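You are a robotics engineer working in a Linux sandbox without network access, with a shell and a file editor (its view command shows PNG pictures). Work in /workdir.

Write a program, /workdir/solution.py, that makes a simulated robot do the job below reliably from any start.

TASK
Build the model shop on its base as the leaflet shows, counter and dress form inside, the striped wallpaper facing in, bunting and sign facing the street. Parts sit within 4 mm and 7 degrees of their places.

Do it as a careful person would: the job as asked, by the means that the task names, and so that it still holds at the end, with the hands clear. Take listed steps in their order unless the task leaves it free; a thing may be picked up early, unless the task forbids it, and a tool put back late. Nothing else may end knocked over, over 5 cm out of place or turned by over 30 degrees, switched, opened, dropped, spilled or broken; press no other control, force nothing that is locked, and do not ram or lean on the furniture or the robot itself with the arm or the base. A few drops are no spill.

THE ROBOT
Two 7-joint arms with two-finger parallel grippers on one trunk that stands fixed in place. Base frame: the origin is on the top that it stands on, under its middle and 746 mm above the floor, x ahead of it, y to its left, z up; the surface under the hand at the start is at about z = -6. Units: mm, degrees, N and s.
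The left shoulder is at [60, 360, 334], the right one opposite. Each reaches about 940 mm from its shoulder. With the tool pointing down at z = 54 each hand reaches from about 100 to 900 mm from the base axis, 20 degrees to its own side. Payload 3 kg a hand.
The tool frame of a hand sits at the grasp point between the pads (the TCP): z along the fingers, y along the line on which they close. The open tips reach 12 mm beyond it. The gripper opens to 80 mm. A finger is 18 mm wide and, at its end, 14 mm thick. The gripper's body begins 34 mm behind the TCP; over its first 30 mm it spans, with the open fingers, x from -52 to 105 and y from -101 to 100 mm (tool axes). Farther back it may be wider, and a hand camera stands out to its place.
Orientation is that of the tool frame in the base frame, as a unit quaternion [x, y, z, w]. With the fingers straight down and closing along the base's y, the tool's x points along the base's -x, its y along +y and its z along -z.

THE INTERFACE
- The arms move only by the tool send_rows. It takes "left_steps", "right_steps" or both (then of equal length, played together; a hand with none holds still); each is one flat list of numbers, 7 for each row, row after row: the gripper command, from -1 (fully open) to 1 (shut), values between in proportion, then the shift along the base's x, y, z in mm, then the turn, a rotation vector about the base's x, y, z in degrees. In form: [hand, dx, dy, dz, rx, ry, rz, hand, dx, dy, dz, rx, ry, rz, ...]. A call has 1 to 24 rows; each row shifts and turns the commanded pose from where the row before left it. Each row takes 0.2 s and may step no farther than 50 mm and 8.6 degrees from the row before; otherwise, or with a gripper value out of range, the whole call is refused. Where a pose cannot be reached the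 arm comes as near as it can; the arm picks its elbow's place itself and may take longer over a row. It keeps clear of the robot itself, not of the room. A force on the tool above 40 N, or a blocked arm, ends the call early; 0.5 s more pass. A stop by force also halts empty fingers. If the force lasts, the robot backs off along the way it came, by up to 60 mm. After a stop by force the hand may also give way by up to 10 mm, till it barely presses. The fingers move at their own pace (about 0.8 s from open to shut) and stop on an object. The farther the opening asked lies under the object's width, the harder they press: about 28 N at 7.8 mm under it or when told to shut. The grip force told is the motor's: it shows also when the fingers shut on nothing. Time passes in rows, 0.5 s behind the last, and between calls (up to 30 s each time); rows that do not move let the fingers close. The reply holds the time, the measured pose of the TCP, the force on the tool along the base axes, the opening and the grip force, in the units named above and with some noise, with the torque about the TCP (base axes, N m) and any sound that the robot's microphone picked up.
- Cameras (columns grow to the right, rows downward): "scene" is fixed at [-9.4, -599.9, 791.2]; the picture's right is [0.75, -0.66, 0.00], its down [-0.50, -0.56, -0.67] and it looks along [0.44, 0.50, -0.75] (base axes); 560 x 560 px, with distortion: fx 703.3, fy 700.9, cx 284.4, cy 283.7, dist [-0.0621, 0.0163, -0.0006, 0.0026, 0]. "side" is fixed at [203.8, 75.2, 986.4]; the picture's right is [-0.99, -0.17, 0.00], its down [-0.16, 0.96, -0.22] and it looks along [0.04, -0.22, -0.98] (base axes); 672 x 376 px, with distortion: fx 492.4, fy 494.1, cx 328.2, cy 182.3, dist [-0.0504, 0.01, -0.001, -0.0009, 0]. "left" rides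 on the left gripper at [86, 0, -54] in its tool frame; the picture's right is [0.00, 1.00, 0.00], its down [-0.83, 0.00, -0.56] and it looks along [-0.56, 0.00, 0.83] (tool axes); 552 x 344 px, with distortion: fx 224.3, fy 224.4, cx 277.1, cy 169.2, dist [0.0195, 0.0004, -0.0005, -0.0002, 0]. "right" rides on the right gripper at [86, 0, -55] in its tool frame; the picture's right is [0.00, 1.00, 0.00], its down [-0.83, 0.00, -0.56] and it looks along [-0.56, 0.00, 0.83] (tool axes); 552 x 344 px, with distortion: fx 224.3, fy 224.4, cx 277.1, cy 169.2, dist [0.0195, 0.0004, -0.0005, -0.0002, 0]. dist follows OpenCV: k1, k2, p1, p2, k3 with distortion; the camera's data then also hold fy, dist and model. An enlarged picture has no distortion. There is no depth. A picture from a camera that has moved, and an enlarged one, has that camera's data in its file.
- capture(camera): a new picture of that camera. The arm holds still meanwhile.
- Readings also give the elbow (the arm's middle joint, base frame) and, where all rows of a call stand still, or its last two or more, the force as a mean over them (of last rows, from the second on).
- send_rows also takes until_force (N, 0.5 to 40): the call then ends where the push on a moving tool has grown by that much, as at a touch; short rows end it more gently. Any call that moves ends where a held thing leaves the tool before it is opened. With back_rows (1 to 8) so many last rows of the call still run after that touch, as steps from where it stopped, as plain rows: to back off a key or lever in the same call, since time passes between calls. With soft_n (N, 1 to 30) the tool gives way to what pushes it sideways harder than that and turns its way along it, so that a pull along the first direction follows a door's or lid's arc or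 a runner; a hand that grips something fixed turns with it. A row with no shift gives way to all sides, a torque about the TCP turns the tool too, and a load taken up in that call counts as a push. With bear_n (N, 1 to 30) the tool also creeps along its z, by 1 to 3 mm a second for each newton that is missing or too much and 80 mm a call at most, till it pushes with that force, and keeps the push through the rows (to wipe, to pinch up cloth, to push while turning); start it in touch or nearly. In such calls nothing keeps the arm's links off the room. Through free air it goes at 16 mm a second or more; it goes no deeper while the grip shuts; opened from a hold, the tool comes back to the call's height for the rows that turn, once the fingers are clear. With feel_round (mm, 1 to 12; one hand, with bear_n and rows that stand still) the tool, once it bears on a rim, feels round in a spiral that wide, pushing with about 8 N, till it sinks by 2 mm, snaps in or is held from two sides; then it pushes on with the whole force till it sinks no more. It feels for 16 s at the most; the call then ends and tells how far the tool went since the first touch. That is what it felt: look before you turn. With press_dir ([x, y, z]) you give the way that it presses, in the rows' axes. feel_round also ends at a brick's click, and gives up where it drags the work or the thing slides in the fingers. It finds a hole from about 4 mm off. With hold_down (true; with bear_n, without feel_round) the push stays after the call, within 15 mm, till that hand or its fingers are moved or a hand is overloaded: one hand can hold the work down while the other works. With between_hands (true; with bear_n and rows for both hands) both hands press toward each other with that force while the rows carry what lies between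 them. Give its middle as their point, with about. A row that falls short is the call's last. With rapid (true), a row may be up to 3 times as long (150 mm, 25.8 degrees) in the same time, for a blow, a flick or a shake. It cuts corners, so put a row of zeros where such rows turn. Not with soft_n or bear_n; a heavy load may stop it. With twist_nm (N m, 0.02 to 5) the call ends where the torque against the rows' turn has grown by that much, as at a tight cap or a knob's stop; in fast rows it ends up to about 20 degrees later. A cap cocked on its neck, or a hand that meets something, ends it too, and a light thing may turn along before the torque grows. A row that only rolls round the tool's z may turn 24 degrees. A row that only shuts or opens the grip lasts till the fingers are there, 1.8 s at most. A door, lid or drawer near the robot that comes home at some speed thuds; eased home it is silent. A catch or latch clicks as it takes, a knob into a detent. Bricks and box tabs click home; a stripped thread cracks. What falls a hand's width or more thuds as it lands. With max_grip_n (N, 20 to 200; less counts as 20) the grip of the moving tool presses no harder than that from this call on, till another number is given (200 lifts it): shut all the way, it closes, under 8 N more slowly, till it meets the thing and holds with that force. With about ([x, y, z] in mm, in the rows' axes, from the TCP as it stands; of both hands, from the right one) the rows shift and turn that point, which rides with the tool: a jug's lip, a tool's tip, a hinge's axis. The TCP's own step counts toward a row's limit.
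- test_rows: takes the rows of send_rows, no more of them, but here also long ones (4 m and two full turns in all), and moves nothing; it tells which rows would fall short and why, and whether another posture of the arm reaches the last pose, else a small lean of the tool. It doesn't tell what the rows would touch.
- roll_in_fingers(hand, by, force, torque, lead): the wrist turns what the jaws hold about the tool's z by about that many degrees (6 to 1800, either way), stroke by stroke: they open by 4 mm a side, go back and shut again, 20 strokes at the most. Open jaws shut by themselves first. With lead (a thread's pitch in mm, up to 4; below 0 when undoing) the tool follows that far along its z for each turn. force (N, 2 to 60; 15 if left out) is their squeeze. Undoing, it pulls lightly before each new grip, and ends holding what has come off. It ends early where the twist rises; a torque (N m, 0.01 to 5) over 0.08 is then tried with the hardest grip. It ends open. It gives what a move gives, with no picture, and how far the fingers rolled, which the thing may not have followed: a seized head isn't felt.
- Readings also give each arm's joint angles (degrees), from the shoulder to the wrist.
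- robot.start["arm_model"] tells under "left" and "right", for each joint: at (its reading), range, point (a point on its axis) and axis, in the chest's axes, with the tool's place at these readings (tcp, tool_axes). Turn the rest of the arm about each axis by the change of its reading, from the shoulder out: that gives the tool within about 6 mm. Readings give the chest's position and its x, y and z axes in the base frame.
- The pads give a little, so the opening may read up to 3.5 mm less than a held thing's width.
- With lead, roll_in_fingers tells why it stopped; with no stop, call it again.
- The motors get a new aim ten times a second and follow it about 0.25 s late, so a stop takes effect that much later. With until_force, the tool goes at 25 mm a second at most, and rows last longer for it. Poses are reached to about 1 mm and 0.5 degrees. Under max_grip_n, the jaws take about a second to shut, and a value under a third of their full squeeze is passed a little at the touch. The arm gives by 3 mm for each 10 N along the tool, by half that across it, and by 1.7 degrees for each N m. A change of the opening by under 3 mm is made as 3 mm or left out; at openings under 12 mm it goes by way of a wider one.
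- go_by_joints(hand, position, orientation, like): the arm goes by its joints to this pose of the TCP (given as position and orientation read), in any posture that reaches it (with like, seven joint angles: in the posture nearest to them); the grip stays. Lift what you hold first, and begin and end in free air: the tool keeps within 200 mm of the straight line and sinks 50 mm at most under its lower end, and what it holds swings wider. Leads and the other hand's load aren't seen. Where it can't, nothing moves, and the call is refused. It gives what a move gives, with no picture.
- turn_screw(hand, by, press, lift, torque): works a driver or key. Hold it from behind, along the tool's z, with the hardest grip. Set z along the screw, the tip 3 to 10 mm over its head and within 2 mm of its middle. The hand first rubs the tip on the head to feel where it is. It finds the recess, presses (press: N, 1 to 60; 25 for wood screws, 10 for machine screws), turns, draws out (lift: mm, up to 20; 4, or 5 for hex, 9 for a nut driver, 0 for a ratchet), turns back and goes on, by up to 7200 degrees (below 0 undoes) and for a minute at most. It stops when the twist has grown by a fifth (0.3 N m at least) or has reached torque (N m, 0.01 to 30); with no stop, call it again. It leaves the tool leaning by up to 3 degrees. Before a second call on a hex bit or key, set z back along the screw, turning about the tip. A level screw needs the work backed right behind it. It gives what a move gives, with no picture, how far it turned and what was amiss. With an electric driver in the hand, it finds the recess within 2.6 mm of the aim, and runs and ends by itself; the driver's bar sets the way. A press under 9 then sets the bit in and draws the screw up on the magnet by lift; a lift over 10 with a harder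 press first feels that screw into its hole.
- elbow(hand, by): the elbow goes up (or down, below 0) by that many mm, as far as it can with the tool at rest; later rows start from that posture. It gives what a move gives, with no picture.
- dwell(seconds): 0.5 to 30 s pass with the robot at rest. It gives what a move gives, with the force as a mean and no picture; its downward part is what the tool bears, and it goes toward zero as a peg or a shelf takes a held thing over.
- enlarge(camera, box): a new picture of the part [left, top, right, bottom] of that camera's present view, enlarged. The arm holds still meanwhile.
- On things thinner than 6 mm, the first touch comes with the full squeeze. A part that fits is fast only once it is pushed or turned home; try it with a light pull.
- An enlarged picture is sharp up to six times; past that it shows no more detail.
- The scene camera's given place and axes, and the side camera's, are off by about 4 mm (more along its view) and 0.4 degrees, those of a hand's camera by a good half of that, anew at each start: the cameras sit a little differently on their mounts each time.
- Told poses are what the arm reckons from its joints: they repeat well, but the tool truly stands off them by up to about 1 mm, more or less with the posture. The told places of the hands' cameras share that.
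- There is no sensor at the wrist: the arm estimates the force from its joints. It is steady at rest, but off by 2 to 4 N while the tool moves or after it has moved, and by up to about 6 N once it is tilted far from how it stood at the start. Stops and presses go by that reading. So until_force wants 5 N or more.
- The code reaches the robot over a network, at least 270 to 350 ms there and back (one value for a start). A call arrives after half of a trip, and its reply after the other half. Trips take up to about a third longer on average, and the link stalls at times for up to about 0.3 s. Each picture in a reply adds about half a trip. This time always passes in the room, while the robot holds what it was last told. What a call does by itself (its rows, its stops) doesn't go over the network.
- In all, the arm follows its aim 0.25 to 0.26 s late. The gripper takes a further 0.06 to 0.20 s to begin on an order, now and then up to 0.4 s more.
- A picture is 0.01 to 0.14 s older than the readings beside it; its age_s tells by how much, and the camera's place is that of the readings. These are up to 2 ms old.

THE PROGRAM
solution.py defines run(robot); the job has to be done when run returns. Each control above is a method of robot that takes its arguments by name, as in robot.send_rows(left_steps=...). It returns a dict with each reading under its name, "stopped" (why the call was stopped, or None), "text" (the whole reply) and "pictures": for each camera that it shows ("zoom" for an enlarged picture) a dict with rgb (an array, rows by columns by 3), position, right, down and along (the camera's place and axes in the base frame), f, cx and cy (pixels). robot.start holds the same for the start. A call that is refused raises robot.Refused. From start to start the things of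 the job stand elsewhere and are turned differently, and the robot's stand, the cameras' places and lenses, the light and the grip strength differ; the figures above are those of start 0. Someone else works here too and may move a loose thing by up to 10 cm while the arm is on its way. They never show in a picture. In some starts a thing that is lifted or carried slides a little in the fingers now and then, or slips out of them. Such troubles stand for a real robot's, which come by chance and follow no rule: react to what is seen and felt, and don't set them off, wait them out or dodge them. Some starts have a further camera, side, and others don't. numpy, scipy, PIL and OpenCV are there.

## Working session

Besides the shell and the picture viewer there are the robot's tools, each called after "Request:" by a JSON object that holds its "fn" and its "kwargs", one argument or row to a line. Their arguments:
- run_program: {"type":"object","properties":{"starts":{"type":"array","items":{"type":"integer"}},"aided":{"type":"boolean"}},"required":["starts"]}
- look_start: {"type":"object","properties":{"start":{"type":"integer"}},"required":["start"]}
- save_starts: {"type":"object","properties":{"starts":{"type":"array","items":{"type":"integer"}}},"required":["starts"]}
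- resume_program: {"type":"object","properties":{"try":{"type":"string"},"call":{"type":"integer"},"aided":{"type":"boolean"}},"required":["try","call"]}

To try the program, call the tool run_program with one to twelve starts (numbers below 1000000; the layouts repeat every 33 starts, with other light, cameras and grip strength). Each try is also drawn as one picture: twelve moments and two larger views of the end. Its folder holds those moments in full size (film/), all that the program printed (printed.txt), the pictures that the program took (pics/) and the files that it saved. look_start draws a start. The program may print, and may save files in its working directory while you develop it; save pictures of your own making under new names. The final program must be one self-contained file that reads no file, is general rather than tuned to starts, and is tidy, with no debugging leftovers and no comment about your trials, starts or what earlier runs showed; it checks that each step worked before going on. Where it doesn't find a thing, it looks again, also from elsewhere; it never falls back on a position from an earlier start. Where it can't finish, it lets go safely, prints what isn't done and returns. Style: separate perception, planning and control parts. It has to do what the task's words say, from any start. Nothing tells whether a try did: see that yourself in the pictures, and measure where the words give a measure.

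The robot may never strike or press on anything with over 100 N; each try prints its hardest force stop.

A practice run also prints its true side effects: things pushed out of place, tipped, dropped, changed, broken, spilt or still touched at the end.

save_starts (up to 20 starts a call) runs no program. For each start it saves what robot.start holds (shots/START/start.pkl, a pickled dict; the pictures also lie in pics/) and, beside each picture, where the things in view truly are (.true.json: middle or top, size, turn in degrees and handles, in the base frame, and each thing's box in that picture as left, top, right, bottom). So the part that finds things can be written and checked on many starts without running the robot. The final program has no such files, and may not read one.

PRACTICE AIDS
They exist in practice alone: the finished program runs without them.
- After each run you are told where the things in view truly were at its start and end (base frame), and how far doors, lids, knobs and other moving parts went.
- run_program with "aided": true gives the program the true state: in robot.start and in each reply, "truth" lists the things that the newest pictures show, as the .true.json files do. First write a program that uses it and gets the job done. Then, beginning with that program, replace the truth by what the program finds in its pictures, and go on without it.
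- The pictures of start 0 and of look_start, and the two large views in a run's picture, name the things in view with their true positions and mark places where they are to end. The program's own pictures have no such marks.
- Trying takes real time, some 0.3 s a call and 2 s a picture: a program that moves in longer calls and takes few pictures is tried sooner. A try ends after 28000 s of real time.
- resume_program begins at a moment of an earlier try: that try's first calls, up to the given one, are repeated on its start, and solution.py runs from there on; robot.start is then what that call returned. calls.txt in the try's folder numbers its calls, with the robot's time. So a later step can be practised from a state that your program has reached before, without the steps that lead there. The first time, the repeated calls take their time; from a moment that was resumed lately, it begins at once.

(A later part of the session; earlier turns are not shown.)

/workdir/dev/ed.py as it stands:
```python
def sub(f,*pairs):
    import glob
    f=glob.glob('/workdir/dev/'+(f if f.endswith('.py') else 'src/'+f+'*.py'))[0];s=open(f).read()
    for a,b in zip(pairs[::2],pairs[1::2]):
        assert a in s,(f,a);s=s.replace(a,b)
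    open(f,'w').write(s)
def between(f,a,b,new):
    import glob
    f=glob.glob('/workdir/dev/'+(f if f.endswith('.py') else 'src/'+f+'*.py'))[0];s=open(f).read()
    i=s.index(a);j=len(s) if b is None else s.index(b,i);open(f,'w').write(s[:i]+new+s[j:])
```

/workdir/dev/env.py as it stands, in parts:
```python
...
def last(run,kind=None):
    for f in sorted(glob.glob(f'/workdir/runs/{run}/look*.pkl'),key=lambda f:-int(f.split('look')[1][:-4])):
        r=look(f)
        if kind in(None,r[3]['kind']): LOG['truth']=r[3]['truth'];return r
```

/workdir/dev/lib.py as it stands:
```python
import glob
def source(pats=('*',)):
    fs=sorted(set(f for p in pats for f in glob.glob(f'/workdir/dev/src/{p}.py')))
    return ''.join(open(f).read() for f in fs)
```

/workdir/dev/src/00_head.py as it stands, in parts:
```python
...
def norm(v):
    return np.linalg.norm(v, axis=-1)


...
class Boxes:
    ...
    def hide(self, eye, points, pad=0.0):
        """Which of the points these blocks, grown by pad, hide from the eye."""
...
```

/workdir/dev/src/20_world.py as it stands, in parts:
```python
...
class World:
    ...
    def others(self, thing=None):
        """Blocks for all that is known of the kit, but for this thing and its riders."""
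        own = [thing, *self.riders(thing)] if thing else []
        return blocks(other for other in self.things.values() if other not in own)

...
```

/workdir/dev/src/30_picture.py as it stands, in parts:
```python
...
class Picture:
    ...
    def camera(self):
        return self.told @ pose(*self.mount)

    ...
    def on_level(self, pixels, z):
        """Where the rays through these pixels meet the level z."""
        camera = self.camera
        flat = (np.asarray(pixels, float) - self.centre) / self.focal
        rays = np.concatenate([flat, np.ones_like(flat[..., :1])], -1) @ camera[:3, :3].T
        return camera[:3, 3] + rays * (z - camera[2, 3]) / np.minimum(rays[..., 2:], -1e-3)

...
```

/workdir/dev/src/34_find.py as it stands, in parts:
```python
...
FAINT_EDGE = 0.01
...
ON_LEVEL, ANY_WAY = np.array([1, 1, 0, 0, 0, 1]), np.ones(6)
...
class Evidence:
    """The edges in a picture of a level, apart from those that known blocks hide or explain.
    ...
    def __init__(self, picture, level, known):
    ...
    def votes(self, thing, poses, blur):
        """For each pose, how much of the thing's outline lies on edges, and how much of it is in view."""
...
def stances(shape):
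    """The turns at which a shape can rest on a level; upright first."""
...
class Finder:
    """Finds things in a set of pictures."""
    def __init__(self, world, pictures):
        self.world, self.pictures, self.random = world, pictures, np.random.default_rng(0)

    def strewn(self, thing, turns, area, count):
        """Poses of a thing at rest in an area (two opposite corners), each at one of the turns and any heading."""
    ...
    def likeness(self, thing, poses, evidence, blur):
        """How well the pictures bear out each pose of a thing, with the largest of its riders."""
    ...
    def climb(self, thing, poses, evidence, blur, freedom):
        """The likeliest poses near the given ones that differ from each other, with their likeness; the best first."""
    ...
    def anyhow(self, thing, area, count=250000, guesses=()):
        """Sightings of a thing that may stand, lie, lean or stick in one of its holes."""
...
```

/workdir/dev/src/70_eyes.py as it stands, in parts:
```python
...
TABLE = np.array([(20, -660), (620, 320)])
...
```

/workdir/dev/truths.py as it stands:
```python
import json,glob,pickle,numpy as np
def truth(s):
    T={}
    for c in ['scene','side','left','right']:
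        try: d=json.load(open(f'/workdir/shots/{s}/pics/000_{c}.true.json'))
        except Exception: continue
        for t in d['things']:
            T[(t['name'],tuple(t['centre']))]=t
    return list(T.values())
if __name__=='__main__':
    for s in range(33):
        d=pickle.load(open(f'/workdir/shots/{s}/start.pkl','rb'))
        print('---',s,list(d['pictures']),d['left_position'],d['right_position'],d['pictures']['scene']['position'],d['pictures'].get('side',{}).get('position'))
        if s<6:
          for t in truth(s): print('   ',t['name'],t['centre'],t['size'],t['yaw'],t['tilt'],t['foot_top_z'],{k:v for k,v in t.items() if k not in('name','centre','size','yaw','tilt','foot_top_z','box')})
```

```bash
cd /workdir && free -m; for s in 9 10 16; do ls runs/030_start$s | head; tail -3 runs/030_start$s/printed.txt; tail -2 runs/030_start$s/log.txt; tail -2 runs/030_start$s/calls.txt; done; dmesg 2>/dev/null | tail -5; python3 dev/lg.py '030_*'
```

```text
               total        used        free      shared  buff/cache   available
Mem:            3984         369        3415          13         433        3615
Swap:              0           0           0
calls.txt
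film
film.png
pics
printed.txt
solution.py
44 37.7 s enlarge
45 38.2 s enlarge
calls.txt
film
film.png
log.txt
look01.pkl
look02.pkl
pics
printed.txt
solution.py
   132 calibrated left 6 0.954 [-0.23 -2.35 -3.68 -0.04 -0.01  0.04] [ 0.2 -0.2  0.2] tilt 0
   132 sighted rack 0.972 0.509 [ 0.8 -0.2  0.2] tilt 0
74 131.5 s go_by_joints
75 132.0 s enlarge
calls.txt
film
film.png
log.txt
look01.pkl
look02.pkl
pics
printed.txt
solution.py
   107 calibrated left 6 0.961 [-2.31 -1.03  0.24 -0.14 -0.02  0.01] [ 0.2 -0.   0.5] tilt 0
   107 sighted rack 0.936 0.474 [-0.3 -0.8  0.5] tilt 0
72 106.7 s go_by_joints
73 107.2 s enlarge
# 030_start10
# 030_start14
178 counter right 4.2 L-22.0: [002_cou 0.01/122 (-57,2,-0 t0)] <counter LOST> w5 c6 E:coun 1.09 t0
260 counter right 6.5 L40.0: ^277 p7 p8 p8 p8 p8 p0
348 roof right 2.1 L12 to None: [014_roo 0.96/102 (-1,2,-2 t0)] ^379 p1 [020_roo 0.96/102 (-1,-2,-2 t0)]
1163 left pot left 3.1 L30.0: ^1184 p8 p8 p9 p7 p7 p-1
# 030_start15
# 030_start16
# 030_start18
159 counter left 1.5 L12.0: ^213 p8 p8 p8 p8 p8 p0
347 dress form left 1 L0 to stand: [023_dre 0.01/274 (50,-23,-1 t0)] <dress form LOST> w5 c6 E:dres 1.13 t0
844 chimney left 1.3 L0 to roof: ^864 p8 p7 p7 i0.40 p8 p8 p7 p8 p7 i0.42 p7 p8 p8 p7 p8 i0.42 p-0
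1168 middle pot right 3.5 L30.0: ^1194 p7 p7 p7 <SAG -6.87 6.72> [159_mid 0.58/43 (1,1,-7 t1)] i0.43 <middle pot has slid in fingers>
1253 middle pot right 0.3 L15 to None: <SAG -12.45 10.92> <SAG 10.0 29.0> <middle pot has slid in fingers>
1270 middle pot right 3.9 L31.6: p8 p8 p8 [168_mid 0.50/37 (1,1,-3 t4)] i0.36 p7 p8 p8 p8 p8 [171_mid 0.44/38 (1,0,-3 t4)] i0.32 p8 p8 p7 p7 p8 [174_mid 0.48/36 (1,0,-4 t4)] i0.34 p8 p8 p8 p7 p8 <SAG -5.15 7.48> [177_mid 0.60/38 (2,1,-4 t5)] i0.43 p12 p12 <middle pot does not go home> <SAG 1.30 18.07> [178_mid 0.73/40 (-1,-3,-9 t6)]
1488 rescue-lay middle pot: <no hand has a way to move middle pot>
1488 rescue-lay middle pot: <no hand has a way to move middle pot> <no hand has a way to move middle pot> <no hand has a way to move middle pot> <no hand has a way to move middle pot> <no hand has a way to move middle pot> <no hand has a way to move middle pot>
# 030_start20
# 030_start8
 S:rack 0.74/0.42 S:midd 0.77/0.59 c3 E:midd 0.96 t0 S:stan 0.76/0.48
177 counter right 2.7 L-12.0: ^211 p9 p9 p8 p8 p8 p8 p9 p-0
378 roof right 4.9 L-12 to None: <roof LOST> w7 c8 E:roof 1.10 t0
1027 left pot left 3.6 L30.0: ^1045 [146_lef 0.67/121 (-1,-3,-1 t1)] p9 p0
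1135 middle pot left 4 L30.0: ^1153 p9 p8 p8 p8 p-0 [188_mid 0.43/27]tail: cannot open 'runs/030_start9/log.txt' for reading: No such file or directory
```

```bash
cd /workdir && cat dev/pushes.py dev/sv.py; cat > tmp/t.py <<'EOF'
import resource,tracemalloc
exec(open('/workdir/dev/env.py').read())
note=lambda *a:None
rss=lambda:resource.getrusage(0).ru_maxrss//1024
print('import',rss())
W,P,th,d=last('030_start8','survey');print([p.rgb.shape for p in P],rss())
tracemalloc.start()
def pk(n): print(n,[x>>20 for x in tracemalloc.get_traced_memory()],rss());tracemalloc.reset_peak()
F=Finder(W,P);th=W.things['stand']
poses=F.strewn(th,stances(th.shape)[:1],TABLE,150000);pk('strewn')
ev=[Evidence(p,W.table,W.others()) for p in P];pk('evid')
F.likeness(th,poses,ev,2);pk('like')
F.climb(th,poses,ev,2,ON_LEVEL);pk('climb')
del ev
F.anyhow(th,TABLE,800000);pk('any')
EOF
python3 tmp/t.py
```

```text
import sys,glob,re,collections
D=collections.defaultdict(list)
for f in sorted(sum((glob.glob('/workdir/runs/'+a+'/log.txt') for a in sys.argv[1:]),[])):
    cur=None
    for l in open(f):
        m=re.search(r'==== (.*) (left|right) [\d.]+ lean (\S+) to (\w+)',l)
        if m:
            cur=[f'L{float(m[3]):.0f}'] if abs(float(m[3]))>1 else []
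            if m[4]!='None': D[m[1].replace('left ','').replace('right ','').replace('middle ','')].append(cur)
        m=re.search(r'(pushed|felt) \S+ \S+ (\S+) .*\[([^\]]*)\]',l)
        if m and cur is not None and len(cur)<5: cur.append(m[1][0]+f"{float(m[2]):.1f}"+('('+','.join(f'{float(x):.1f}' for x in m[3].split())+')' if float(m[2])>2 or m[1]=='felt' else ''))
for k,v in D.items(): print(k,' | '.join(' '.join(c) for c in v if c and c[-1][0]!='L'))
exec(open('/workdir/dev/env.py').read())
RUNS=sorted(glob.glob('/workdir/runs/01[123]_start*'))
RUNS=[r for r in RUNS if os.path.exists(r+'/truth.pkl')]
def true_world(r):
    T=pickle.load(open(r+'/truth.pkl','rb'));W=World();fill_world(W,T,560);return W,T
def tiles(r,k): return [fetch(f'{r}/s{k}_{j}.pkl') for j in range(4)]
CAL=pickle.load(open('/workdir/tmp/cal.pkl','rb'))
def stations(r,cal=True):
    out=[]
    for k,h in enumerate(('left','left','right','right')):
        p=stitched(tiles(r,k));p.mount=CAL[r][0][h]*cal;out.append(p)
    return out
import 91
[(986, 1559, 3), (986, 1559, 3), (986, 1559, 3), (986, 1559, 3)] 123
strewn [18, 64] 193
evid [229, 1135] 1292
like [370, 431] 1292
climb [651, 701] 1292
any [159, 1286] 1443
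```

```bash
cd /workdir && cat > tmp/e.py <<'EOF'
exec(open('/workdir/dev/ed.py').read())
between('34_find','''    def __init__(self, picture, level, known):''','    def votes(self','''    def __init__(self, picture, level, known):
        self.picture, self.camera, self.blurred = picture, picture.camera, {}
        self.density = picture.focal / norm(picture.on_level(picture.size / 2, level) - self.camera[:3, 3])
        slopes = (np.gradient(np.log(colour + 0.02)) for colour in cv2.split(picture.smooth_light))
        edges = sum((down - 1j * right) ** 2 for down, right in slopes) / 3
        slope = np.sqrt(np.abs(edges)) + 1e-6
        ridge = np.maximum(slope - cv2.GaussianBlur(slope, (0, 0), 3.0), 0) ** 2
        edges *= ridge / (cv2.dilate(ridge, np.ones((3, 3))) + FAINT_EDGE ** 2) / slope ** 2
        coarse = np.dstack(np.meshgrid(*(np.linspace(2, end - 3, int(end / self.density / 2.5)) for end in picture.size)))
        hiders = picture.robot + known
        hidden = [hiders.hide(self.camera[:3, 3], row, 1) for row in picture.on_level(coarse, level)]
        self.open = cv2.resize(1 - np.float32(hidden), tuple(picture.size))
        self.edges = np.dstack([edges.real, edges.imag]).astype(np.float32) * self.open[..., None]

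    def field(self, blur):
        """The edges, spread by that many mm, and as a third channel whether the view is open."""
        if blur not in self.blurred:
            spread = max(blur * self.density, 1.0)
            edges = cv2.GaussianBlur(self.edges, (0, 0), spread) * np.float32(np.hypot(1.2, spread))
            self.blurred = {blur: np.dstack([edges / np.maximum(norm(edges), 1)[..., None], self.open])}
        return self.blurred[blur]

''')
EOF
python3 tmp/e.py; time python3 tmp/t.py; python3 dev/pushes.py '027*' '028*' '030*'
```

```text
import 91
[(986, 1559, 3), (986, 1559, 3), (986, 1559, 3), (986, 1559, 3)] 124
strewn [18, 64] 193
evid [229, 282] 411
like [300, 338] 460
climb [300, 350] 478
any [159, 615] 779
counter p0.7 | p0.1 | L-12 p0.2 | L12 p0.0 | p0.1 | L-12 p-0.3 | p7.7(-0.0,0.2) p0.2 | L40 p7.5(0.0,0.1) p7.6(0.1,-0.2) p7.6(0.1,-0.2) p8.5(0.3,0.4) | L12 p7.5(-0.2,0.1) p7.6(-0.4,0.1) p7.8(-0.4,-0.5) p7.6(-0.5,0.3) | L-12 p8.8(0.1,0.5) p8.8(0.1,0.5) p8.2(0.2,0.1) p8.2(0.5,0.9)
stand p0.7 | p-0.0 | L-12 p-0.3 | L-22 p8.2(-0.2,-0.2) p-0.3 | p8.4(0.3,0.2) p8.5(0.2,0.4) p8.5(0.3,0.1) p-0.7 | L12 p0.6 | L12 p-0.3 | L-22 p-0.1 | p6.7(-0.1,0.6) p-0.8
dress form p0.6 | L-22 p0.9 | p-0.4 | L12 p-0.4 | L12 p-0.4 | L30 p-0.6 | p0.1 | p-0.4 | L12 p-0.0
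long wall L22 p-0.2 | p-0.1 | p0.1 | p-0.1 | L12 p-0.1 | p0.2 | p0.1 | p6.8(-0.2,0.3) p7.0(-0.2,0.7) p-0.0 | L12 p0.3 | p0.0
wall p0.1 | L12 p0.3 | L12 p7.1(0.1,-0.1) p7.1(0.1,-0.0) p7.0(0.3,-0.3) p0.1 | p7.2(-0.0,0.3) p7.4(-0.2,-0.1) p7.3(-0.0,-0.3) p0.4 | L-12 p7.5(0.3,0.3) p7.5(0.5,0.2) p-0.3 | p-0.1 | p0.0 | L-22 p-0.3 | p8.1(-0.5,0.1) p0.1 | p-0.1 | p-0.0 | p7.0(-0.3,0.5) p0.0 | L12 p-0.2 | p-0.1 | L12 p-0.3 | L-12 p-0.0 | p0.0 | L-12 p7.4(-0.3,-0.2) p0.2 | p-0.2
window p0.1 | p-0.1 | p0.1 | p0.1 | p0.1 | p-0.0 | L12 p-0.3 | p-0.2 | p-0.1 | p-0.1
gate p0.2 | p-0.1 | p0.1 | p0.1 | p0.0 | p-0.1 | p7.3(-0.0,-0.4) p7.6(-0.1,-0.3) p7.4(-0.0,-0.2) p0.4 | p0.1 | L-12 p-0.2
roof L-12 p0.3 | p-0.5 | L12 p0.0 | p0.3 | L-12 p0.2 | p0.2 | p-0.0 | p0.2
chimney L22 p9.8(-0.5,0.7) p9.6(0.3,0.0) p10.1(-0.3,-0.0) p8.7(0.9,0.7) | p-0.2 | p-0.5 | p9.0(-0.5,-0.1) p9.0(-0.4,0.4) p8.4(-0.1,-0.0) p8.6(-0.1,0.2) p8.9(-1.2,-0.2) | p0.5 | L-22 p9.5(-0.3,0.1) p9.1(-0.3,0.1) p8.9(-0.0,0.3) p9.0(-0.2,0.7) | L-30 p8.0(0.4,0.5) p8.0(0.0,0.1) p0.1 | p8.0(0.1,-0.1) p6.9(0.5,0.6) p6.7(0.4,0.0) p8.0(-0.2,0.7) p7.8(-0.8,-0.1) | L-22 p-0.3
sign p0.1 | L12 p0.0 | p-0.5 | p8.1(-0.3,0.1) p8.1(-0.2,0.2) p-0.1 | p-0.2 | p0.1 | p-0.2 | L-22 p-0.2
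lamp p1.7 p2.0(0.3,1.4) | L12 p10.3(0.2,0.8) p10.1(0.2,0.1) p10.2(0.8,0.3) p10.9(0.8,0.9) | L14 p1.0 | L12 p1.0 p1.0 | p9.2(0.1,0.1) p1.1 p1.2 | L-12 p0.7 | L12 p0.6 | p1.4 p1.5 | p9.9(-0.2,0.7) p1.3 p1.4 | p1.1 p0.8
pot L30 p8.9(-0.1,-0.3) p0.4 | L30 p9.1(0.7,-0.5) p9.5(0.4,0.1) p0.5 | L30 p7.5(-0.2,0.0) p-0.8 | L30 p-0.2 | L30 p8.2(-0.3,0.1) p8.4(-0.2,-0.0) p8.3(-0.2,-0.5) p8.1(0.1,0.2) | L30 p0.1 | L30 p-0.2 | L40 p9.1(-0.4,-0.9) p9.0(-0.6,-0.7) p8.9(-0.7,-0.8) p-0.1 | L-40 p0.7 | L30 p7.8(0.1,-0.6) p8.0(-0.1,-0.4) p8.0(0.0,-0.2) p8.0(0.2,0.5) | L30 p8.1(-0.2,-0.1) p8.1(-0.2,-0.2) p8.5(-0.1,-0.5) p7.4(0.2,0.2) | L30 p7.3(-0.2,0.3) p-0.3 | L30 p-0.4 | L30 p7.2(-0.6,-0.3) p7.3(-0.7,-0.3) p7.0(-0.4,-0.2) | L32 p7.9(-0.7,-0.3) p7.8(-0.9,-0.6) p7.8(-1.0,-0.5) p7.5(-0.3,-0.1) | L30 p8.6(0.1,0.8) p0.4 | L30 p8.7(0.2,0.8) p8.5(0.4,0.6) p8.1(0.3,0.2) p7.6(0.6,0.2)
real	0m49.261s
user	1m20.880s
sys	0m1.123s
```

```bash
cd /workdir && cat dev/show.py; awk '$1>=1168 && $1<=1345' runs/030_start18/log.txt | cut -c1-190 | grep -v REPLY
```

```text
exec(open('/workdir/dev/env.py').read())
S=shots(glob.glob('/workdir/runs/'+sys.argv[1]+'*')[0]);ims=[]
for a in sys.argv[2:]:
    ks=list(map(int,a.split('+')));p=S[ks[0]][1]
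    im=draw([S[ks[0]][0]],p,S[ks[0]][2]).copy()
    for k in ks[1:]:
        o=draw([S[k][0]],p,S[k][2]);m=(o!=draw([],p)).any(-1);im[m]=o[m]
    cv2.putText(im,a+' '+S[ks[0]][0].name,(4,14),0,.5,(255,0,255),1,cv2.LINE_AA);ims.append(im)
sv(tile(ims,3 if len(ims)>4 or len(ims)==3 else 2))
  1168   fit 148_base 0.99/108 [ 0.46  0.26  0.04 -0.   -0.03  0.32] true-est [-0.3 -0.6 -0.1] tilt 0
  1168   fit 149_left_pot 0.72/86 [-0.29 -0.35 -0.14 -0.26  0.01  0.  ] true-est [-0.4 -0.6 -0.7] tilt 0
  1168 confirm left pot 0.719
  1168 ==== middle pot right 3.57 lean 30.0 to base
  1183   fit 150_middle_pot 0.87/111 [ 0.86  0.73  0.56 -0.    0.02  0.  ] true-est [-0.7  0.3 -1.8] tilt 0
  1186   fit 151_middle_pot 0.73/247 [-0.49  0.07 -0.12 -0.    0.04  0.  ] true-est [-0.2  0.2 -1.2] tilt 0
  1190   fit 152_middle_pot 0.72/270 [ 0.03  0.15 -0.25 -0.03  0.01  0.  ] true-est [-0.2  0.1 -1. ] tilt 0
  1194 shut 15.8 16.645 [-1.8 -3.1  2.5]
  1194 lift
  1201   fit 153_middle_pot 0.78/120 [ 1.11  0.19 -0.65 -0.04 -0.4  -0.  ] true-est [ 0.3  1.1 -0.4] tilt 1
  1201   fit 154_base 1.00/79 [-0.47 -0.92 -0.37 -0.01 -0.04 -0.01] true-est [0.2 0.3 0.3] tilt 0
  1212   fit 155_middle_pot 0.76/120 [-0.19  0.01  0.06 -0.16 -0.22 -0.  ] true-est [ 0.3  0.4 -0.6] tilt 1
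  1212   fit 156_base 1.00/118 [-0.23  0.26 -0.3  -0.03 -0.06 -0.01] true-est [0.4 0.  0.2] tilt 0
  1217 pushed 0 6.0 7.192 [-0.58 -0.27]
  1222 pushed 1 6.0 7.292 [-0.68 -0.3 ]
  1228 pushed 2 6.0 6.992 [-0.39 -0.2 ]
  1229   fit 157_middle_pot 0.66/120 [-0.23 -0.03  0.17  0.12 -1.52  0.  ] true-est [ 0.6  0.2 -0.5] tilt 1
  1229   fit 158_base 1.00/107 [ 0.12  0.07 -0.22 -0.03 -0.09  0.03] true-est [0.3 0.9 0.2] tilt 0
  1238   aligned [ 0.43  0.29  0.13 -0.03 -0.01 -0.05] 0.859
  1238 SAG -6.872 6.726
  1238   fit 159_middle_pot 0.58/43 [ 0.05  0.   -0.06  0.   -2.93  0.  ] true-est [ 1.3  1.4 -6.9] tilt 1 !!! tool [ 3.8 -1.9  5.8]
  1238 inspected 0.429 [-2.48 -3.82  6.89] [-10.88   6.99  -0.04]
  1249 TROUBLE the middle pot has slid in the fingers
  1253 ==== middle pot right 0.33 lean 15.081 to None
  1256 SAG -12.455 10.923
  1256   fit 160_middle_pot 0.55/121 [-0.32 -0.54  0.02 -0.15 10.29 -0.  ] true-est [ 2.6 -0.3  0.3] tilt 16
  1262 SAG 10.0 29.0
  1262   fit 161_middle_pot 1.00/29 [-1.12 -0.02  1.52 -0.01 -3.76  0.  ] true-est [ 0.7 -0.6 -0.9] tilt 16
  1262 inspected 0.659 [ 3.5  -0.12  1.85] [-0.25 -6.23  0.01]
  1268 TROUBLE the middle pot has slid in the fingers
  1270 ==== middle pot right 3.925 lean 31.606 to base
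  1273   fit 162_middle_pot 0.65/116 [ 1.03 -0.12 -0.68 -0.1  -1.58 -0.  ] true-est [ 1.   0.8 -0.5] tilt 4
  1273   fit 163_base 1.00/76 [ 0.03 -0.08 -0.14 -0.01 -0.03 -0.04] true-est [0.2 1.  0.1] tilt 0
  1284   fit 164_middle_pot 0.70/113 [ 0.21 -0.11 -0.04 -0.02  0.17 -0.  ] true-est [ 1.8  0.7 -0. ] tilt 4
  1284   fit 165_base 1.00/116 [-0.25 -0.03 -0.09 -0.03 -0.09  0.01] true-est [0.5 1.1 0. ] tilt 0
  1290 pushed 0 6.0 7.866 [-0.74 -0.3 ]
  1295 pushed 1 6.0 7.766 [-0.87 -0.56]
  1300 pushed 2 6.0 7.766 [-0.99 -0.49]
  1301   fit 166_middle_pot 0.64/113 [-0.34 -0.11  0.03 -0.04 -0.37 -0.  ] true-est [ 1.1  0.8 -0.3] tilt 4
  1301   fit 167_base 0.99/105 [ 0.45  0.24 -0.13 -0.04 -0.08 -0.  ] true-est [0.  0.8 0.1] tilt 0
  1312   aligned [ 0.08 -0.03  0.42 -0.03  0.01 -0.01] 0.847
  1312   fit 168_middle_pot 0.50/37 [-0.17 -0.01  2.75 -0.01  2.5  -0.  ] true-est [ 1.2  0.6 -2.9] tilt 4 !!! tool [ 2.  -1.1  2.1]
  1312 inspected 0.357 [0.59 0.95 2.7 ] [ 2.1  -1.35 -0.01]
  1328 pushed 3 6.0 7.455 [-0.34 -0.15]
  1333 pushed 4 6.0 8.062 [-1.14 -0.8 ]
  1338 pushed 5 6.0 7.555 [-0.41 -0.91]
  1343 pushed 6 6.0 8.055 [-1.32  0.27]
```

```bash
cd /workdir && python3 dev/show.py 030_start18 155+156 157+158 159 161 164+165 168
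```

```text
(no output)
```

View /workdir/tmp/m.png

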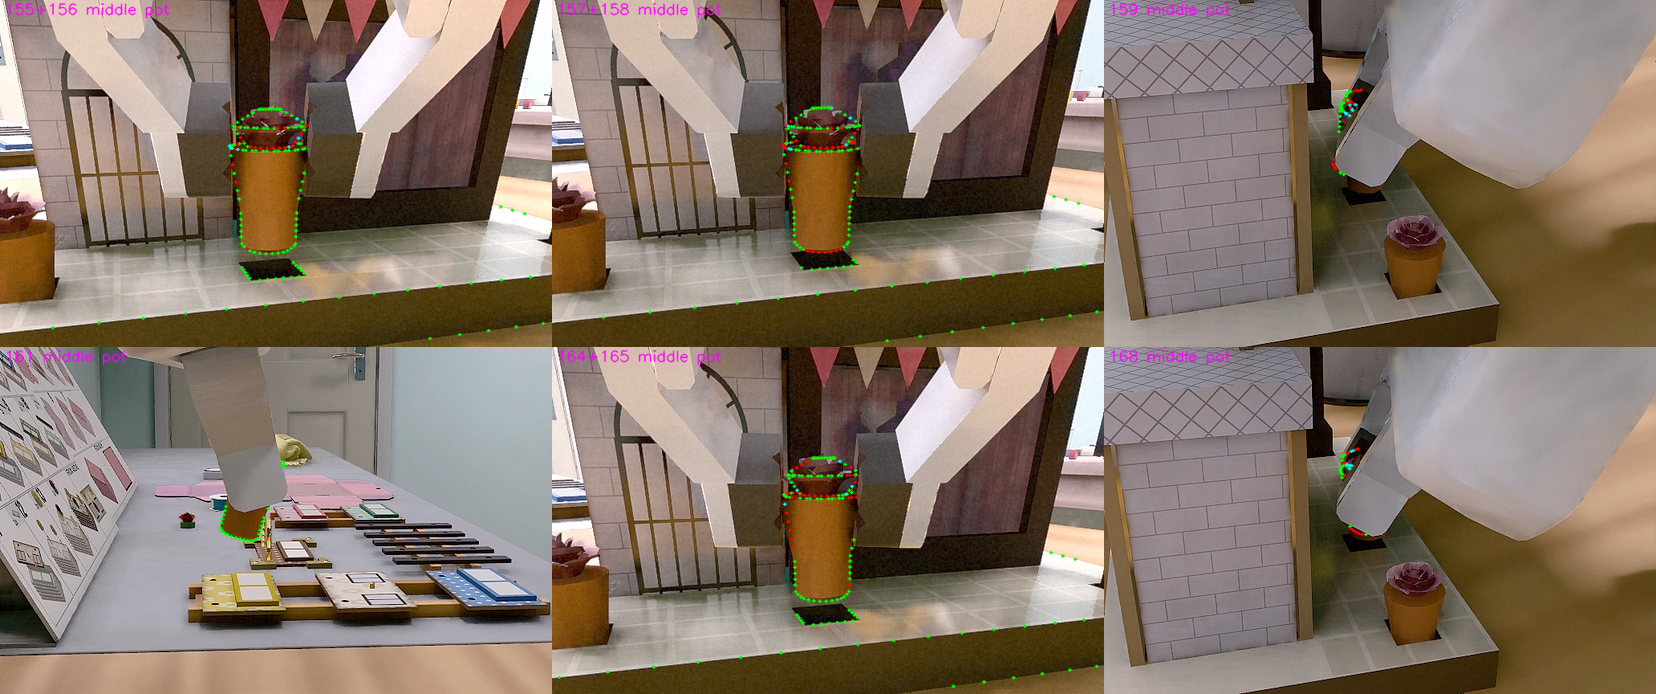

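```bash
cd /workdir && grep -l feel_round runs/*/solution.py; grep -h -i "felt\|feel" runs/*/log.txt runs/*/printed.txt 2>/dev/null | cut -c1-330 | head -24
```

```text
runs/018_start0/solution.py
runs/019_start0/solution.py
runs/020_start0/solution.py
runs/021_start4/solution.py
runs/024_start11/solution.py
runs/024_start12/solution.py
runs/024_start13/solution.py
runs/024_start14/solution.py
runs/024_start15/solution.py
runs/024_start16/solution.py
runs/024_start18/solution.py
runs/024_start2/solution.py
runs/024_start3/solution.py
runs/024_start6/solution.py
runs/024_start7/solution.py
runs/024_start9/solution.py
runs/025_start1/solution.py
runs/026_start1/solution.py
   101 felt ['the left tool went since the first touch: [-0.7, 0.5, -9.0]', 'stopped in row 3 (left hand): it sank and bears again, or is held from two sides; the commanded pose is now the measured one']
   101 after feel [-0.2  -0.05  0.12] [-0.4  0.9  1.8]
   233 felt ['the left tool went since the first touch: [1.4, 3.8, -9.4]', 'stopped in row 3 (left hand): it sank and bears again, or is held from two sides; the commanded pose is now the measured one']
   233 after feel [-0.42 -1.75 -0.83] [-0.1 -0.6  1. ]
   288 felt ['the left tool went since the first touch: [3.2, 2.8, -10.0]', 'stopped in row 3 (left hand): it sank and bears again, or is held from two sides; the commanded pose is now the measured one']
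   288 after feel [-2.55 -1.64 -0.17] [-1.  -0.4  2.5]
   152 felt ['the left tool went since the first touch: [-2.2, -1.8, -2.2]']
   152 after feel -1.486 [1.41 2.25]
   215 felt ['the left tool went since the first touch: [0.1, -1.4, -1.9]']
   215 after feel -2.092 [-1.07  1.25]
   309 felt ['the left tool went since the first touch: [0.7, -0.6, -7.0]', 'stopped in row 3 (left hand): it sank and bears again, or is held from two sides; the commanded pose is now the measured one']
   309 after feel 0.32 [1.94 0.29]
   467 felt ['the left tool went since the first touch: [-0.6, -1.7, -3.9]']
   467 after feel 4.478 [-0.31  3.34]
   654 felt 2 2.5 8.773 [ 0.9  -0.17]
   736 felt 2 2.5 0.233 [-0.3  -0.08]
   703 felt 2 2.5 9.27 [0.27 0.53]
   910 felt 2 2.5 -0.59 [-0.27 -0.52]
```

```bash
cd /workdir && grep -h -A7 "def feel" runs/026_start1/solution.py; grep -h -B4 -A4 " felt " runs/025_start1/log.txt runs/026_start1/log.txt | cut -c1-260 | head -50; grep -h -i "feel\|sank\|drag" runs/025_start1/log.txt runs/026_start1/log.txt | cut -c1-300
```

```text
    def feel(self, hand, width):
        """Bear down and feel round for a hole."""
        self.reply = self.robot.send_rows(**self.steps(hand, np.zeros((3, 6))), bear_n=8, feel_round=width,
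                                          press_dir=[0, 0, -1])
        self.aim[hand] = shifted(self.aim[hand], (self.pose(hand) - self.aim[hand])[:3, 3])

    def require_reach(self, hand, T, any_posture=False):
        rows = self.steps(hand, [self.change_to(hand, T) / 6] * 6)grep: runs/025_start1/log.txt: No such file or directory
grep: runs/026_start1/log.txt: No such file or directory
grep: runs/025_start1/log.txt: No such file or directory
grep: runs/026_start1/log.txt: No such file or directory
```

```bash
cd /workdir && for s in 8 18 14; do echo "# $s"; awk '/==== counter/{f=1} /==== (slide|stand|roof)/{f=0} f' runs/030_start$s/log.txt | grep -v REPLY | awk '/ lift/{g=1} g' | cut -c1-130 | head -22; done
```

```text
# 8
   211 lift
   218   fit 004_counter 0.75/61 [-0.43  0.06  0.23  0.05 -0.18  0.12] true-est [ 0.   0.3 -0.5] tilt 0
   218   fit 005_base 1.00/387 [-0.02 -0.34 -0.05 -0.   -0.01  0.07] true-est [-0.   0.5 -0.7] tilt 0
   228   fit 006_counter 0.77/61 [-0.1   0.03  0.13  0.02 -0.05  0.05] true-est [-0.2  0.2 -0.9] tilt 0
   228   fit 007_base 1.00/369 [ 0.47  0.04  0.2  -0.04  0.02  0.01] true-est [-0.5  0.5 -1. ] tilt 0
   232 pushed 0 6.0 8.755 [0.05 0.49]
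   236 pushed 1 6.0 8.755 [0.05 0.49]
   240 pushed 2 6.0 8.155 [0.25 0.12]
   242   fit 008_counter 0.80/61 [ 0.   -0.04  0.02  0.01  0.01  0.1 ] true-est [ 0.6  0.3 -0.1] tilt 0
   242   fit 009_base 1.00/388 [ 0.05  0.09 -0.06  0.    0.03 -0.01] true-est [-0.5  0.4 -0.7] tilt 0
   246   aligned [ 0.07  0.   -0.02  0.01 -0.02 -0.06] 0.941
   246   fit 010_counter 1.00/46 [ 0.52  0.02 -0.33 -0.01  0.21  0.  ] true-est [0.2 0.4 0. ] tilt 0
   246 inspected 0.751 [ 0.41  0.14 -0.33] [-0.07  0.2  -0.  ]
   255 pushed 3 6.0 8.243 [0.48 0.95]
   260 pushed 4 6.0 7.943 [-0.04  0.59]
   264 pushed 5 6.0 8.043 [0.85 0.43]
   268 pushed 6 6.0 8.643 [0.65 1.53]
   274 pushed 7 6.0 -0.257 [0.2  0.01]
   280   fit 011_base 1.00/326 [-0.57 -0.21  0.1  -0.   -0.01  0.02] true-est [ 0.   0.6 -0.9] tilt 0
   280   fit 012_counter 0.77/56 [-0.29  0.24 -0.85  2.76  0.67 -0.1 ] true-est [-0.3  0.6  0.8] tilt 0
   280 confirm counter 0.775
# 18
   213 lift
   219   fit 004_counter 0.98/50 [-0.2  -0.31  0.17  0.02  0.46  0.16] true-est [ 0.4 -0.1 -0.7] tilt 0
   219   fit 005_base 0.99/520 [ 0.25  0.01  0.12 -0.01 -0.07  0.02] true-est [ 0.2  0.5 -0.2] tilt 0
   230   fit 006_counter 1.00/51 [ 0.59  0.06 -0.15  0.03 -0.07  0.14] true-est [ 0.9  0.1 -0.2] tilt 1
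   230   fit 007_base 1.00/401 [-0.06  0.04  0.07 -0.05 -0.06 -0.  ] true-est [ 0.3  0.4 -0.1] tilt 0
   236 pushed 0 6.0 7.514 [-0.18  0.15]
   241 pushed 1 6.0 7.614 [-0.37  0.09]
   247 pushed 2 6.0 7.811 [-0.44 -0.5 ]
   248   fit 008_counter 1.00/51 [-0.02 -0.02  0.06  0.02 -0.07  0.11] true-est [ 0.2  0.5 -0.2] tilt 1
   248   fit 009_base 1.00/367 [ 0.02  0.08  0.32 -0.08 -0.01 -0.  ] true-est [ 0.3  0.3 -0.4] tilt 0
   257   aligned [-0.33 -0.41  0.1  -0.08 -0.08  0.06] 0.961
   257   fit 010_counter 0.89/64 [-0.22 -0.02  0.17 -0.01  0.13 -0.  ] true-est [-0.4 -0.4 -0.1] tilt 1
   257 inspected 0.724 [ 0.26 -0.06  0.17] [-0.03 -0.13  0.  ]
   273 pushed 3 6.0 7.646 [-0.48  0.29]
   278 pushed 4 6.0 8.346 [-0.8   0.29]
   284 pushed 5 6.0 0.344 [-0.04 -0.61]
   290   fit 011_base 0.99/361 [ 0.15  0.19  0.19 -0.02 -0.02  0.06] true-est [ 0.1  0.1 -0.2] tilt 0
   290   fit 012_counter 0.87/55 [-0.16 -0.05  0.19  0.12  0.11 -0.27] true-est [ 0.4  0.7 -0.9] tilt 0
   290 confirm counter 0.873
# 14
   277 lift
   287   fit 006_counter 0.78/57 [ 0.44  0.24  0.13 -0.04  2.73 -0.12] true-est [-0.1 -1.2  0.2] tilt 0
   287   fit 007_base 1.00/222 [-0.59  1.15  0.6   0.02  0.01 -0.15] true-est [-0.4 -1.4 -0.7] tilt 0
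   296   fit 008_counter 0.76/57 [ 0.29  0.03 -0.21 -0.08  1.25 -0.04] true-est [-0.3 -1.1 -0.5] tilt 2
   296   fit 009_base 0.97/400 [ 0.11 -0.24  0.75  0.04 -0.03  0.04] true-est [-0.5 -1.1 -0.9] tilt 0
   301 pushed 0 6.0 7.46 [0.03 0.07]
   306 pushed 1 6.0 7.56 [ 0.12 -0.23]
   310 pushed 2 6.0 7.56 [ 0.12 -0.23]
   312   fit 010_counter 0.73/57 [ 0.47  0.01 -0.15 -0.04  0.94 -0.05] true-est [-0.5 -1.1  0.9] tilt 4
   312   fit 011_base 0.96/242 [ 0.17  0.06  0.44  0.07 -0.06  0.15] true-est [-0.7 -1.2 -0.6] tilt 0
   320   aligned [ 0.74 -0.96 -0.03  0.02 -0.   -0.02] 0.964
   320   fit 012_counter 0.93/33 [-0.53 -0.    0.2  -0.02 -4.66  0.  ] true-est [-0.7 -1.1 -0.6] tilt 4
   320 inspected 0.636 [ 0.06 -1.57  0.33] [-4.65 -0.2  -0.  ]
   332 pushed 3 6.0 8.48 [0.31 0.4 ]
   336 pushed 4 6.0 8.08 [-0.29  0.33]
   342 pushed 5 6.0 0.084 [ 0.8  -0.58]
   348   fit 013_base 1.00/208 [-0.51  0.02  0.56  0.02  0.03 -0.12] true-est [-0.2 -1.2 -0.7] tilt 0
   348 confirm counter -1.0
```

```bash
cd /workdir && cat dev/e_fine.py | head -40; for r in $(grep -l "$(sed -n 3p dev/e_fine.py | cut -c1-30 | sed 's/[][\.*^$]/\\&/g')" runs/*/solution.py); do echo $r; done | head; ls runs/025_start1 runs/026_start1; head -c 5000 runs/026_start1/printed.txt
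```

```text
def run(robot):
    robot=Spy(robot);rig=Rig(robot);W=World();P=Planner(W);M=Mover(rig,W);h='left'
    for k in OTHER: M.rise(k,380)
    M.go('right',RESTS['right'][0])
    for S in (shifted(tool_frame(-80),(285,-210,200)),shifted(tool_frame(0),(300,100,200))):
        M.go(h,M.space(h).best_posture([S])[1]);T0=rig.pose(h);print('go err',(T0-S)[:3,3],turn_between(S,T0));cum=np.zeros(6)
        def do(tag,rows,**o):
            nonlocal cum
            rows=[np.r_[r,np.zeros(6-len(r))] for r in rows];rig.send(h,rows,**o);cum=cum+np.sum(rows,0);T=rig.pose(h)
            print(tag,cum[:3],'err',(T-S)[:3,3]-cum[:3],turn_between(S,T)-cum[3:])
        do('still',[[0]]*2);do('still',[[0]]*8)
        do('down',[[0,0,-20]]*3);do('still',[[0]]*5)
        for k in range(5): do('x.3',[[.3]])
        for k in range(5): do('y.3',[[0,.3]])
        for k in range(4): do('z-1',[[0,0,-1]])
        do('slow',[[0,0,-1.2]]*10);do('slowF',[[0,0,-1.2]]*10,until_force=8)
        do('wig',[[1,1,1],[-1.8,-1.8,-1.8],[1.4,1.4,1.4],[-1,-1,-1],[.4,.4,.4],[0]])
        do('x5',[[2.5]]*2);do('x-5',[[-2.5]]*2);do('y5',[[0,2.5]]*2);do('y-5',[[0,-2.5]]*2);do('up',[[0,0,2.5]]*2);do('dn',[[0,0,-2.5]]*2)
        rig.reply=robot.dwell(seconds=5);do('dw',[[0]])
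runs/015_start0/solution.py
runs/017_start0/solution.py
runs/019_start0/solution.py
runs/020_start0/solution.py
runs/025_start1:
calls.txt
film
film.png
pics
printed.txt
solution.py

runs/026_start1:
calls.txt
film
film.png
pics
printed.txt
solution.py
left arrive [-0.4  -0.1  -0.1  -0.11 -0.2   0.16]
 dwell [-0.4  -0.1   0.   -0.11 -0.2   0.16]
 corr [ 0.7   0.4   0.1  -0.11 -0.2   0.16]
 corr [-0.6  -0.1   0.1  -0.02 -0.26  0.16]
 corr [-0.5  -0.1   0.1  -0.11 -0.2   0.16]
 down [ 0.1  -0.3   0.1  -0.02 -0.26  0.25]
 down [ 0.4   0.1  -0.2  -0.02 -0.26  0.16]
 poke (1, 0) [-0.2  0.1  0. ] [ 0.5   0.3  -0.2  -0.06 -0.1   0.16]
 poke (0, 1) [ 0.6 -0.5 -0.1] [ 0.7  -0.5   0.3  -0.11 -0.2   0.16]
 poke (-1, 0) [ 0.  -0.4  0.4] [ 1.    0.1   0.   -0.06 -0.1   0.25]
right arrive [ 0.2  -0.2   0.2  -0.14 -0.05 -0.01]
 dwell [ 0.2  -0.2   0.3  -0.14 -0.05 -0.01]
 corr [ 0.2  -0.2   0.3  -0.14 -0.05 -0.01]
 corr [-0.4   0.5  -0.8  -0.14 -0.05 -0.01]
 corr [ 0.1  -0.1   0.3  -0.14 -0.05 -0.01]
 down [ 0.1  -0.4  -0.1  -0.14 -0.05 -0.01]
 down [ 0.2  -0.2   0.2  -0.14 -0.05 -0.01]
 poke (1, 0) [0.1 0.1 0.4] [ 0.2   0.    0.4  -0.14 -0.05 -0.01]
 poke (0, 1) [-0.2 -0.4  0.8] [-0.1  -0.3   0.7  -0.14 -0.05 -0.01]
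 poke (-1, 0) [0.  0.  0.6] [ 0.3  -0.1   1.1  -0.14 -0.05 -0.01]
right arrive [-0.2   0.3  -0.4   0.11 -0.23  0.  ]
 dwell [-0.2   0.3  -0.3   0.11 -0.23  0.  ]
 corr [ 0.4  -0.9  -0.3   0.11 -0.23  0.  ]
 corr [-0.2   0.3   0.8   0.11 -0.23  0.  ]
 corr [-0.2   0.4  -0.4   0.11 -0.23  0.  ]
 down [-0.2   0.5  -0.4   0.11 -0.23  0.  ]
 down [ 0.1   0.3  -0.3   0.11 -0.23  0.  ]
 poke (1, 0) [-0.2 -0.3 -0.4] [ 0.1   0.1   0.1   0.11 -0.23  0.  ]
 poke (0, 1) [ 0.4  0.  -0.2] [ 0.3  -0.1  -0.2   0.11 -0.23  0.  ]
 poke (-1, 0) [0.  0.6 0. ] [-0.1   0.8   0.5   0.11 -0.23  0.  ]
```

```bash
cd /workdir && grep -il "wiggl\|jiggl\|rock\|dither\|stir" runs/*/solution.py | head; grep -h -B3 -A28 "def put" runs/024_start2/solution.py | tail -22; grep -h -A50 "def put" runs/024_start2/solution.py | tail -23; python3 dev/pushes.py '024*' | cut -c1-700
```

```text
        def height():
            self.mover.check_load(hand)
            return (part.pose - goal.pose(0))[2, 3]

        def look(reaches):
            picture = self.eyes.check_hold(part, reaches)
            if board:
                self.eyes.sight(hand, board, reaches, [picture])

        def check_grip():
            slip = part.hold.pose @ plan.grip
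            if norm(slip[:3, 3]) > 6 or norm(turn_between(np.eye(4), slip)) > 6:
                raise Trouble(f"the {part.name} has slid in the fingers")

        self.arrive(plan.place)
        look(WIDE)
        check_grip()
        rig.require_reach(hand, tool_at(0))
        rig.move(hand, tool_at(height(), goal.sidestep))
        self.way_out[hand] = tool_at(height())
        for gap, step in ((25, 5), (5, 2.5)):
        for gap, step in ((25, 5), (5, 2.5)):
            if rig.move(hand, tool_at(goal.entry + gap, goal.sidestep), step, TOUCH):
                note("blocked at", height())  #DBG
                raise Blocked(part)
        for attempt, spiral in enumerate(SPIRALS):
            if attempt:
                rig.move(hand, shifted(rig.aim[hand], (goal.entry + 5 - height()) * UP), 2.5)
            look(NARROW)
            if board and (attempt % 2 or blindness(tool_at(0), goal.pose(0), self.planner.surroundings(part)[0])):
                self.eyes.inspect(part, board)
            check_grip()
            rig.move(hand, tool_at(goal.entry + 3), 2, TOUCH)
            for force in (TOUCH, TOUCH if part.shape.round else FIRM):
                if height() > SEATED:
                    rig.move(hand, tool_at(-5), 1.2, force)
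                    note("pushed", attempt, force, height(), rig.force(hand), bool(rig.reply["stopped"]), (inverse(goal.pose(0)) @ part.pose)[:2, 3])  #DBG
            if board and spiral and height() > goal.entry - SEATED:
                rig.feel(hand, spiral)
                note("felt", attempt, spiral, height(), (inverse(goal.pose(0)) @ part.pose)[:2, 3])  #DBG
            if height() < SEATED:
                break
        if abs(height()) > SEATED:
            raise Blocked(part)
counter p0.7 | L12 p1.0 | L22 p-0.8 | L-22 p7.5(0.1,0.2) p-0.4 | L12 p0.5 | L12 p-0.6 | L-12 p-0.1 | p5.5(-0.2,0.1) p-1.6 | L30 p0.4 | p8.8(0.5,-0.0) p8.6(0.2,-0.1) p8.1(0.3,-0.3) p0.1
stand p-0.3 | L12 p0.3 | p7.5(-0.1,0.4) p7.3(-0.3,0.4) | p-1.4 | L12 p-2.1 | L22 p-0.0 | L-22 p-0.8 | L12 p-0.1 | p7.9(0.3,0.5) p7.8(0.3,0.5) p-0.7 | L12 p-2.2 | p7.0(0.4,-0.0) p-1.2 | L12 p8.6(0.0,-0.1) p-0.4
dress form p0.2 | L22 p-0.7 | p-1.4 | p-2.2 | p-0.5 | p0.4 | p-1.1 | L12 p0.1 | L40 p-1.1 | L12 p-1.2 | L12 p0.1
long wall p0.4 | p6.9(1.4,-0.1) p3.9(0.4,-0.1) p8.0(1.3,0.2) p3.9(0.9,-0.2) p4.0(1.4,-0.2) | L7 p-0.0 | p-0.0 | p-0.7 | p-0.2 | p7.5(-0.2,0.1) p4.1(-0.2,-0.1) p-0.0 | p6.5(-0.7,0.2) p-1.1 | p7.2(-0.2,0.4) p0.3 | L-12 p-0.4 | L-12 p-0.2 | p0.8
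wall p8.8(-0.6,0.1) p0.7 | p0.6 | L12 p7.5(0.2,0.1) p7.4(-0.0,-0.6) p-0.2 | L-12 p7.2(0.1,-0.4) p7.0(0.1,-0.2) p7.2(-0.0,-0.1) p6.7(0.1,0.1) | p-0.6 | L-11 p6.0(0.6,-0.4) p-1.0 | p-0.4 | L-12 p7.7(0.6,0.5) p7.2(-0.3,0.3) p7.8(-0.1,0.7) p0.2 | p7.2(-0.1,-0.2) p7.1(-0.6,-0.1) p0.7 | L-12 p-0.3 | p7.1(-0.0,-0.5) p7.1(0.1,-0.4) p8.2(0.4,0.1) p0.2 | L-12 p-0.8 | p0.2 | L-12 p0.2 | p7.6(-0.6,0.1) p7.4(-0.8,0.2) p7.8(-0.4,0.4) p7.8(-0.7,0.5) p7.8(-0.7,0.6) | L-12 p6.9(0.1,0.3) p-0.2 | L22 p-0.0 | p0.3 | p0.6 | p0.9
window p0.2 | L-12 p-0.6 | p7.7(-0.2,0.6) p7.4(0.5,0.9) p-0.2 | p9.3(-0.7,0.6) p9.1(-0.3,0.2) p-0.4 | p-0.6 | p-1.0 | p0.3 | p-0.3 | p7.5(-0.2,0.5) p-0.1 | p0.8
gate p1.8 | L-12 p0.9 | p-0.9 | p7.6(-0.0,-0.3) p0.9 | p8.7(-0.4,-0.2) p1.0 | L-12 p0.8 | L-12 p8.2(0.1,-0.3) p0.3 | p9.1(-0.5,-0.1) p8.7(-1.6,0.1) p11.6(-0.5,0.0) p8.4(-0.5,-0.3) | p-4.1 | p-2.8
roof L30 p0.4 | p-0.1 | L12 p-1.5 | p0.5 | p-0.8 | p0.4 | L-22 p-0.1 | p-0.9
chimney L-12 p9.2(-0.5,-0.6) p8.7(-0.3,-0.1) p9.5(-0.6,0.1) p9.4(-1.1,0.2) | L-8 p9.1(0.1,0.2) p8.7(-0.1,0.2) p8.8(-0.1,0.4) p8.4(-0.3,0.4) | p8.4(0.6,-0.7) p0.2 | p0.0 | p8.0(0.1,0.2) p0.3 | p0.6 | p9.1(-0.2,-0.3) p8.7(-0.1,0.1) p7.9(0.7,0.4) p0.1 | L-22 p8.6(-0.4,0.8) p8.5(-0.3,0.7) p8.9(-0.8,0.1) p8.9(-1.0,0.2) | p9.3(-0.5,-0.8) p8.7(0.6,-1.0) p0.6
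sign p0.5 | p0.3 | p-0.0 | p-1.1 | p0.2 | p0.0 | p0.3
lamp p1.5 | p2.1(-0.1,0.0) | p-0.1 | p10.3(-0.1,0.3) p10.0(-0.7,0.7) p-0.3 | p0.7 | p1.5 | L12 p-0.2 | p0.7
pot L30 p0.3 | L30 p8.9(-0.3,-0.1) p8.8(0.4,-0.4) p3.3(0.2,0.1) p3.2(0.0,0.1) | L30 p7.4(0.4,0.6) p7.4(0.2,0.4) | L22 p-4.3 | L22 p-4.3 | L26 p-4.2 | L30 p-0.4 | L30 p-1.4 | L30 p8.3(0.4,0.0) p8.2(0.3,0.2) p0.4 | L30 p7.3(-0.0,-0.2) p7.1(-0.1,-0.1) p1.4 | L30 p-0.0 | L30 p-1.4 | L30 p0.6 | L30 p8.6(-0.2,0.1) p8.6(-0.2,0.2) p7.9(-0.3,-0.1) p7.8(-0.3,-0.0) | L-30 p-0.1 | L-40 p0.2 | L30 p8.0(0.1,0.1) p8.0(0.1,0.1) p7.9(0.1,-0.6) p7.8(0.0,-0.5) | L30 p8.4(-0.3,-0.6) p8.0(0.0,-0.6) | L30 p-1.2
```

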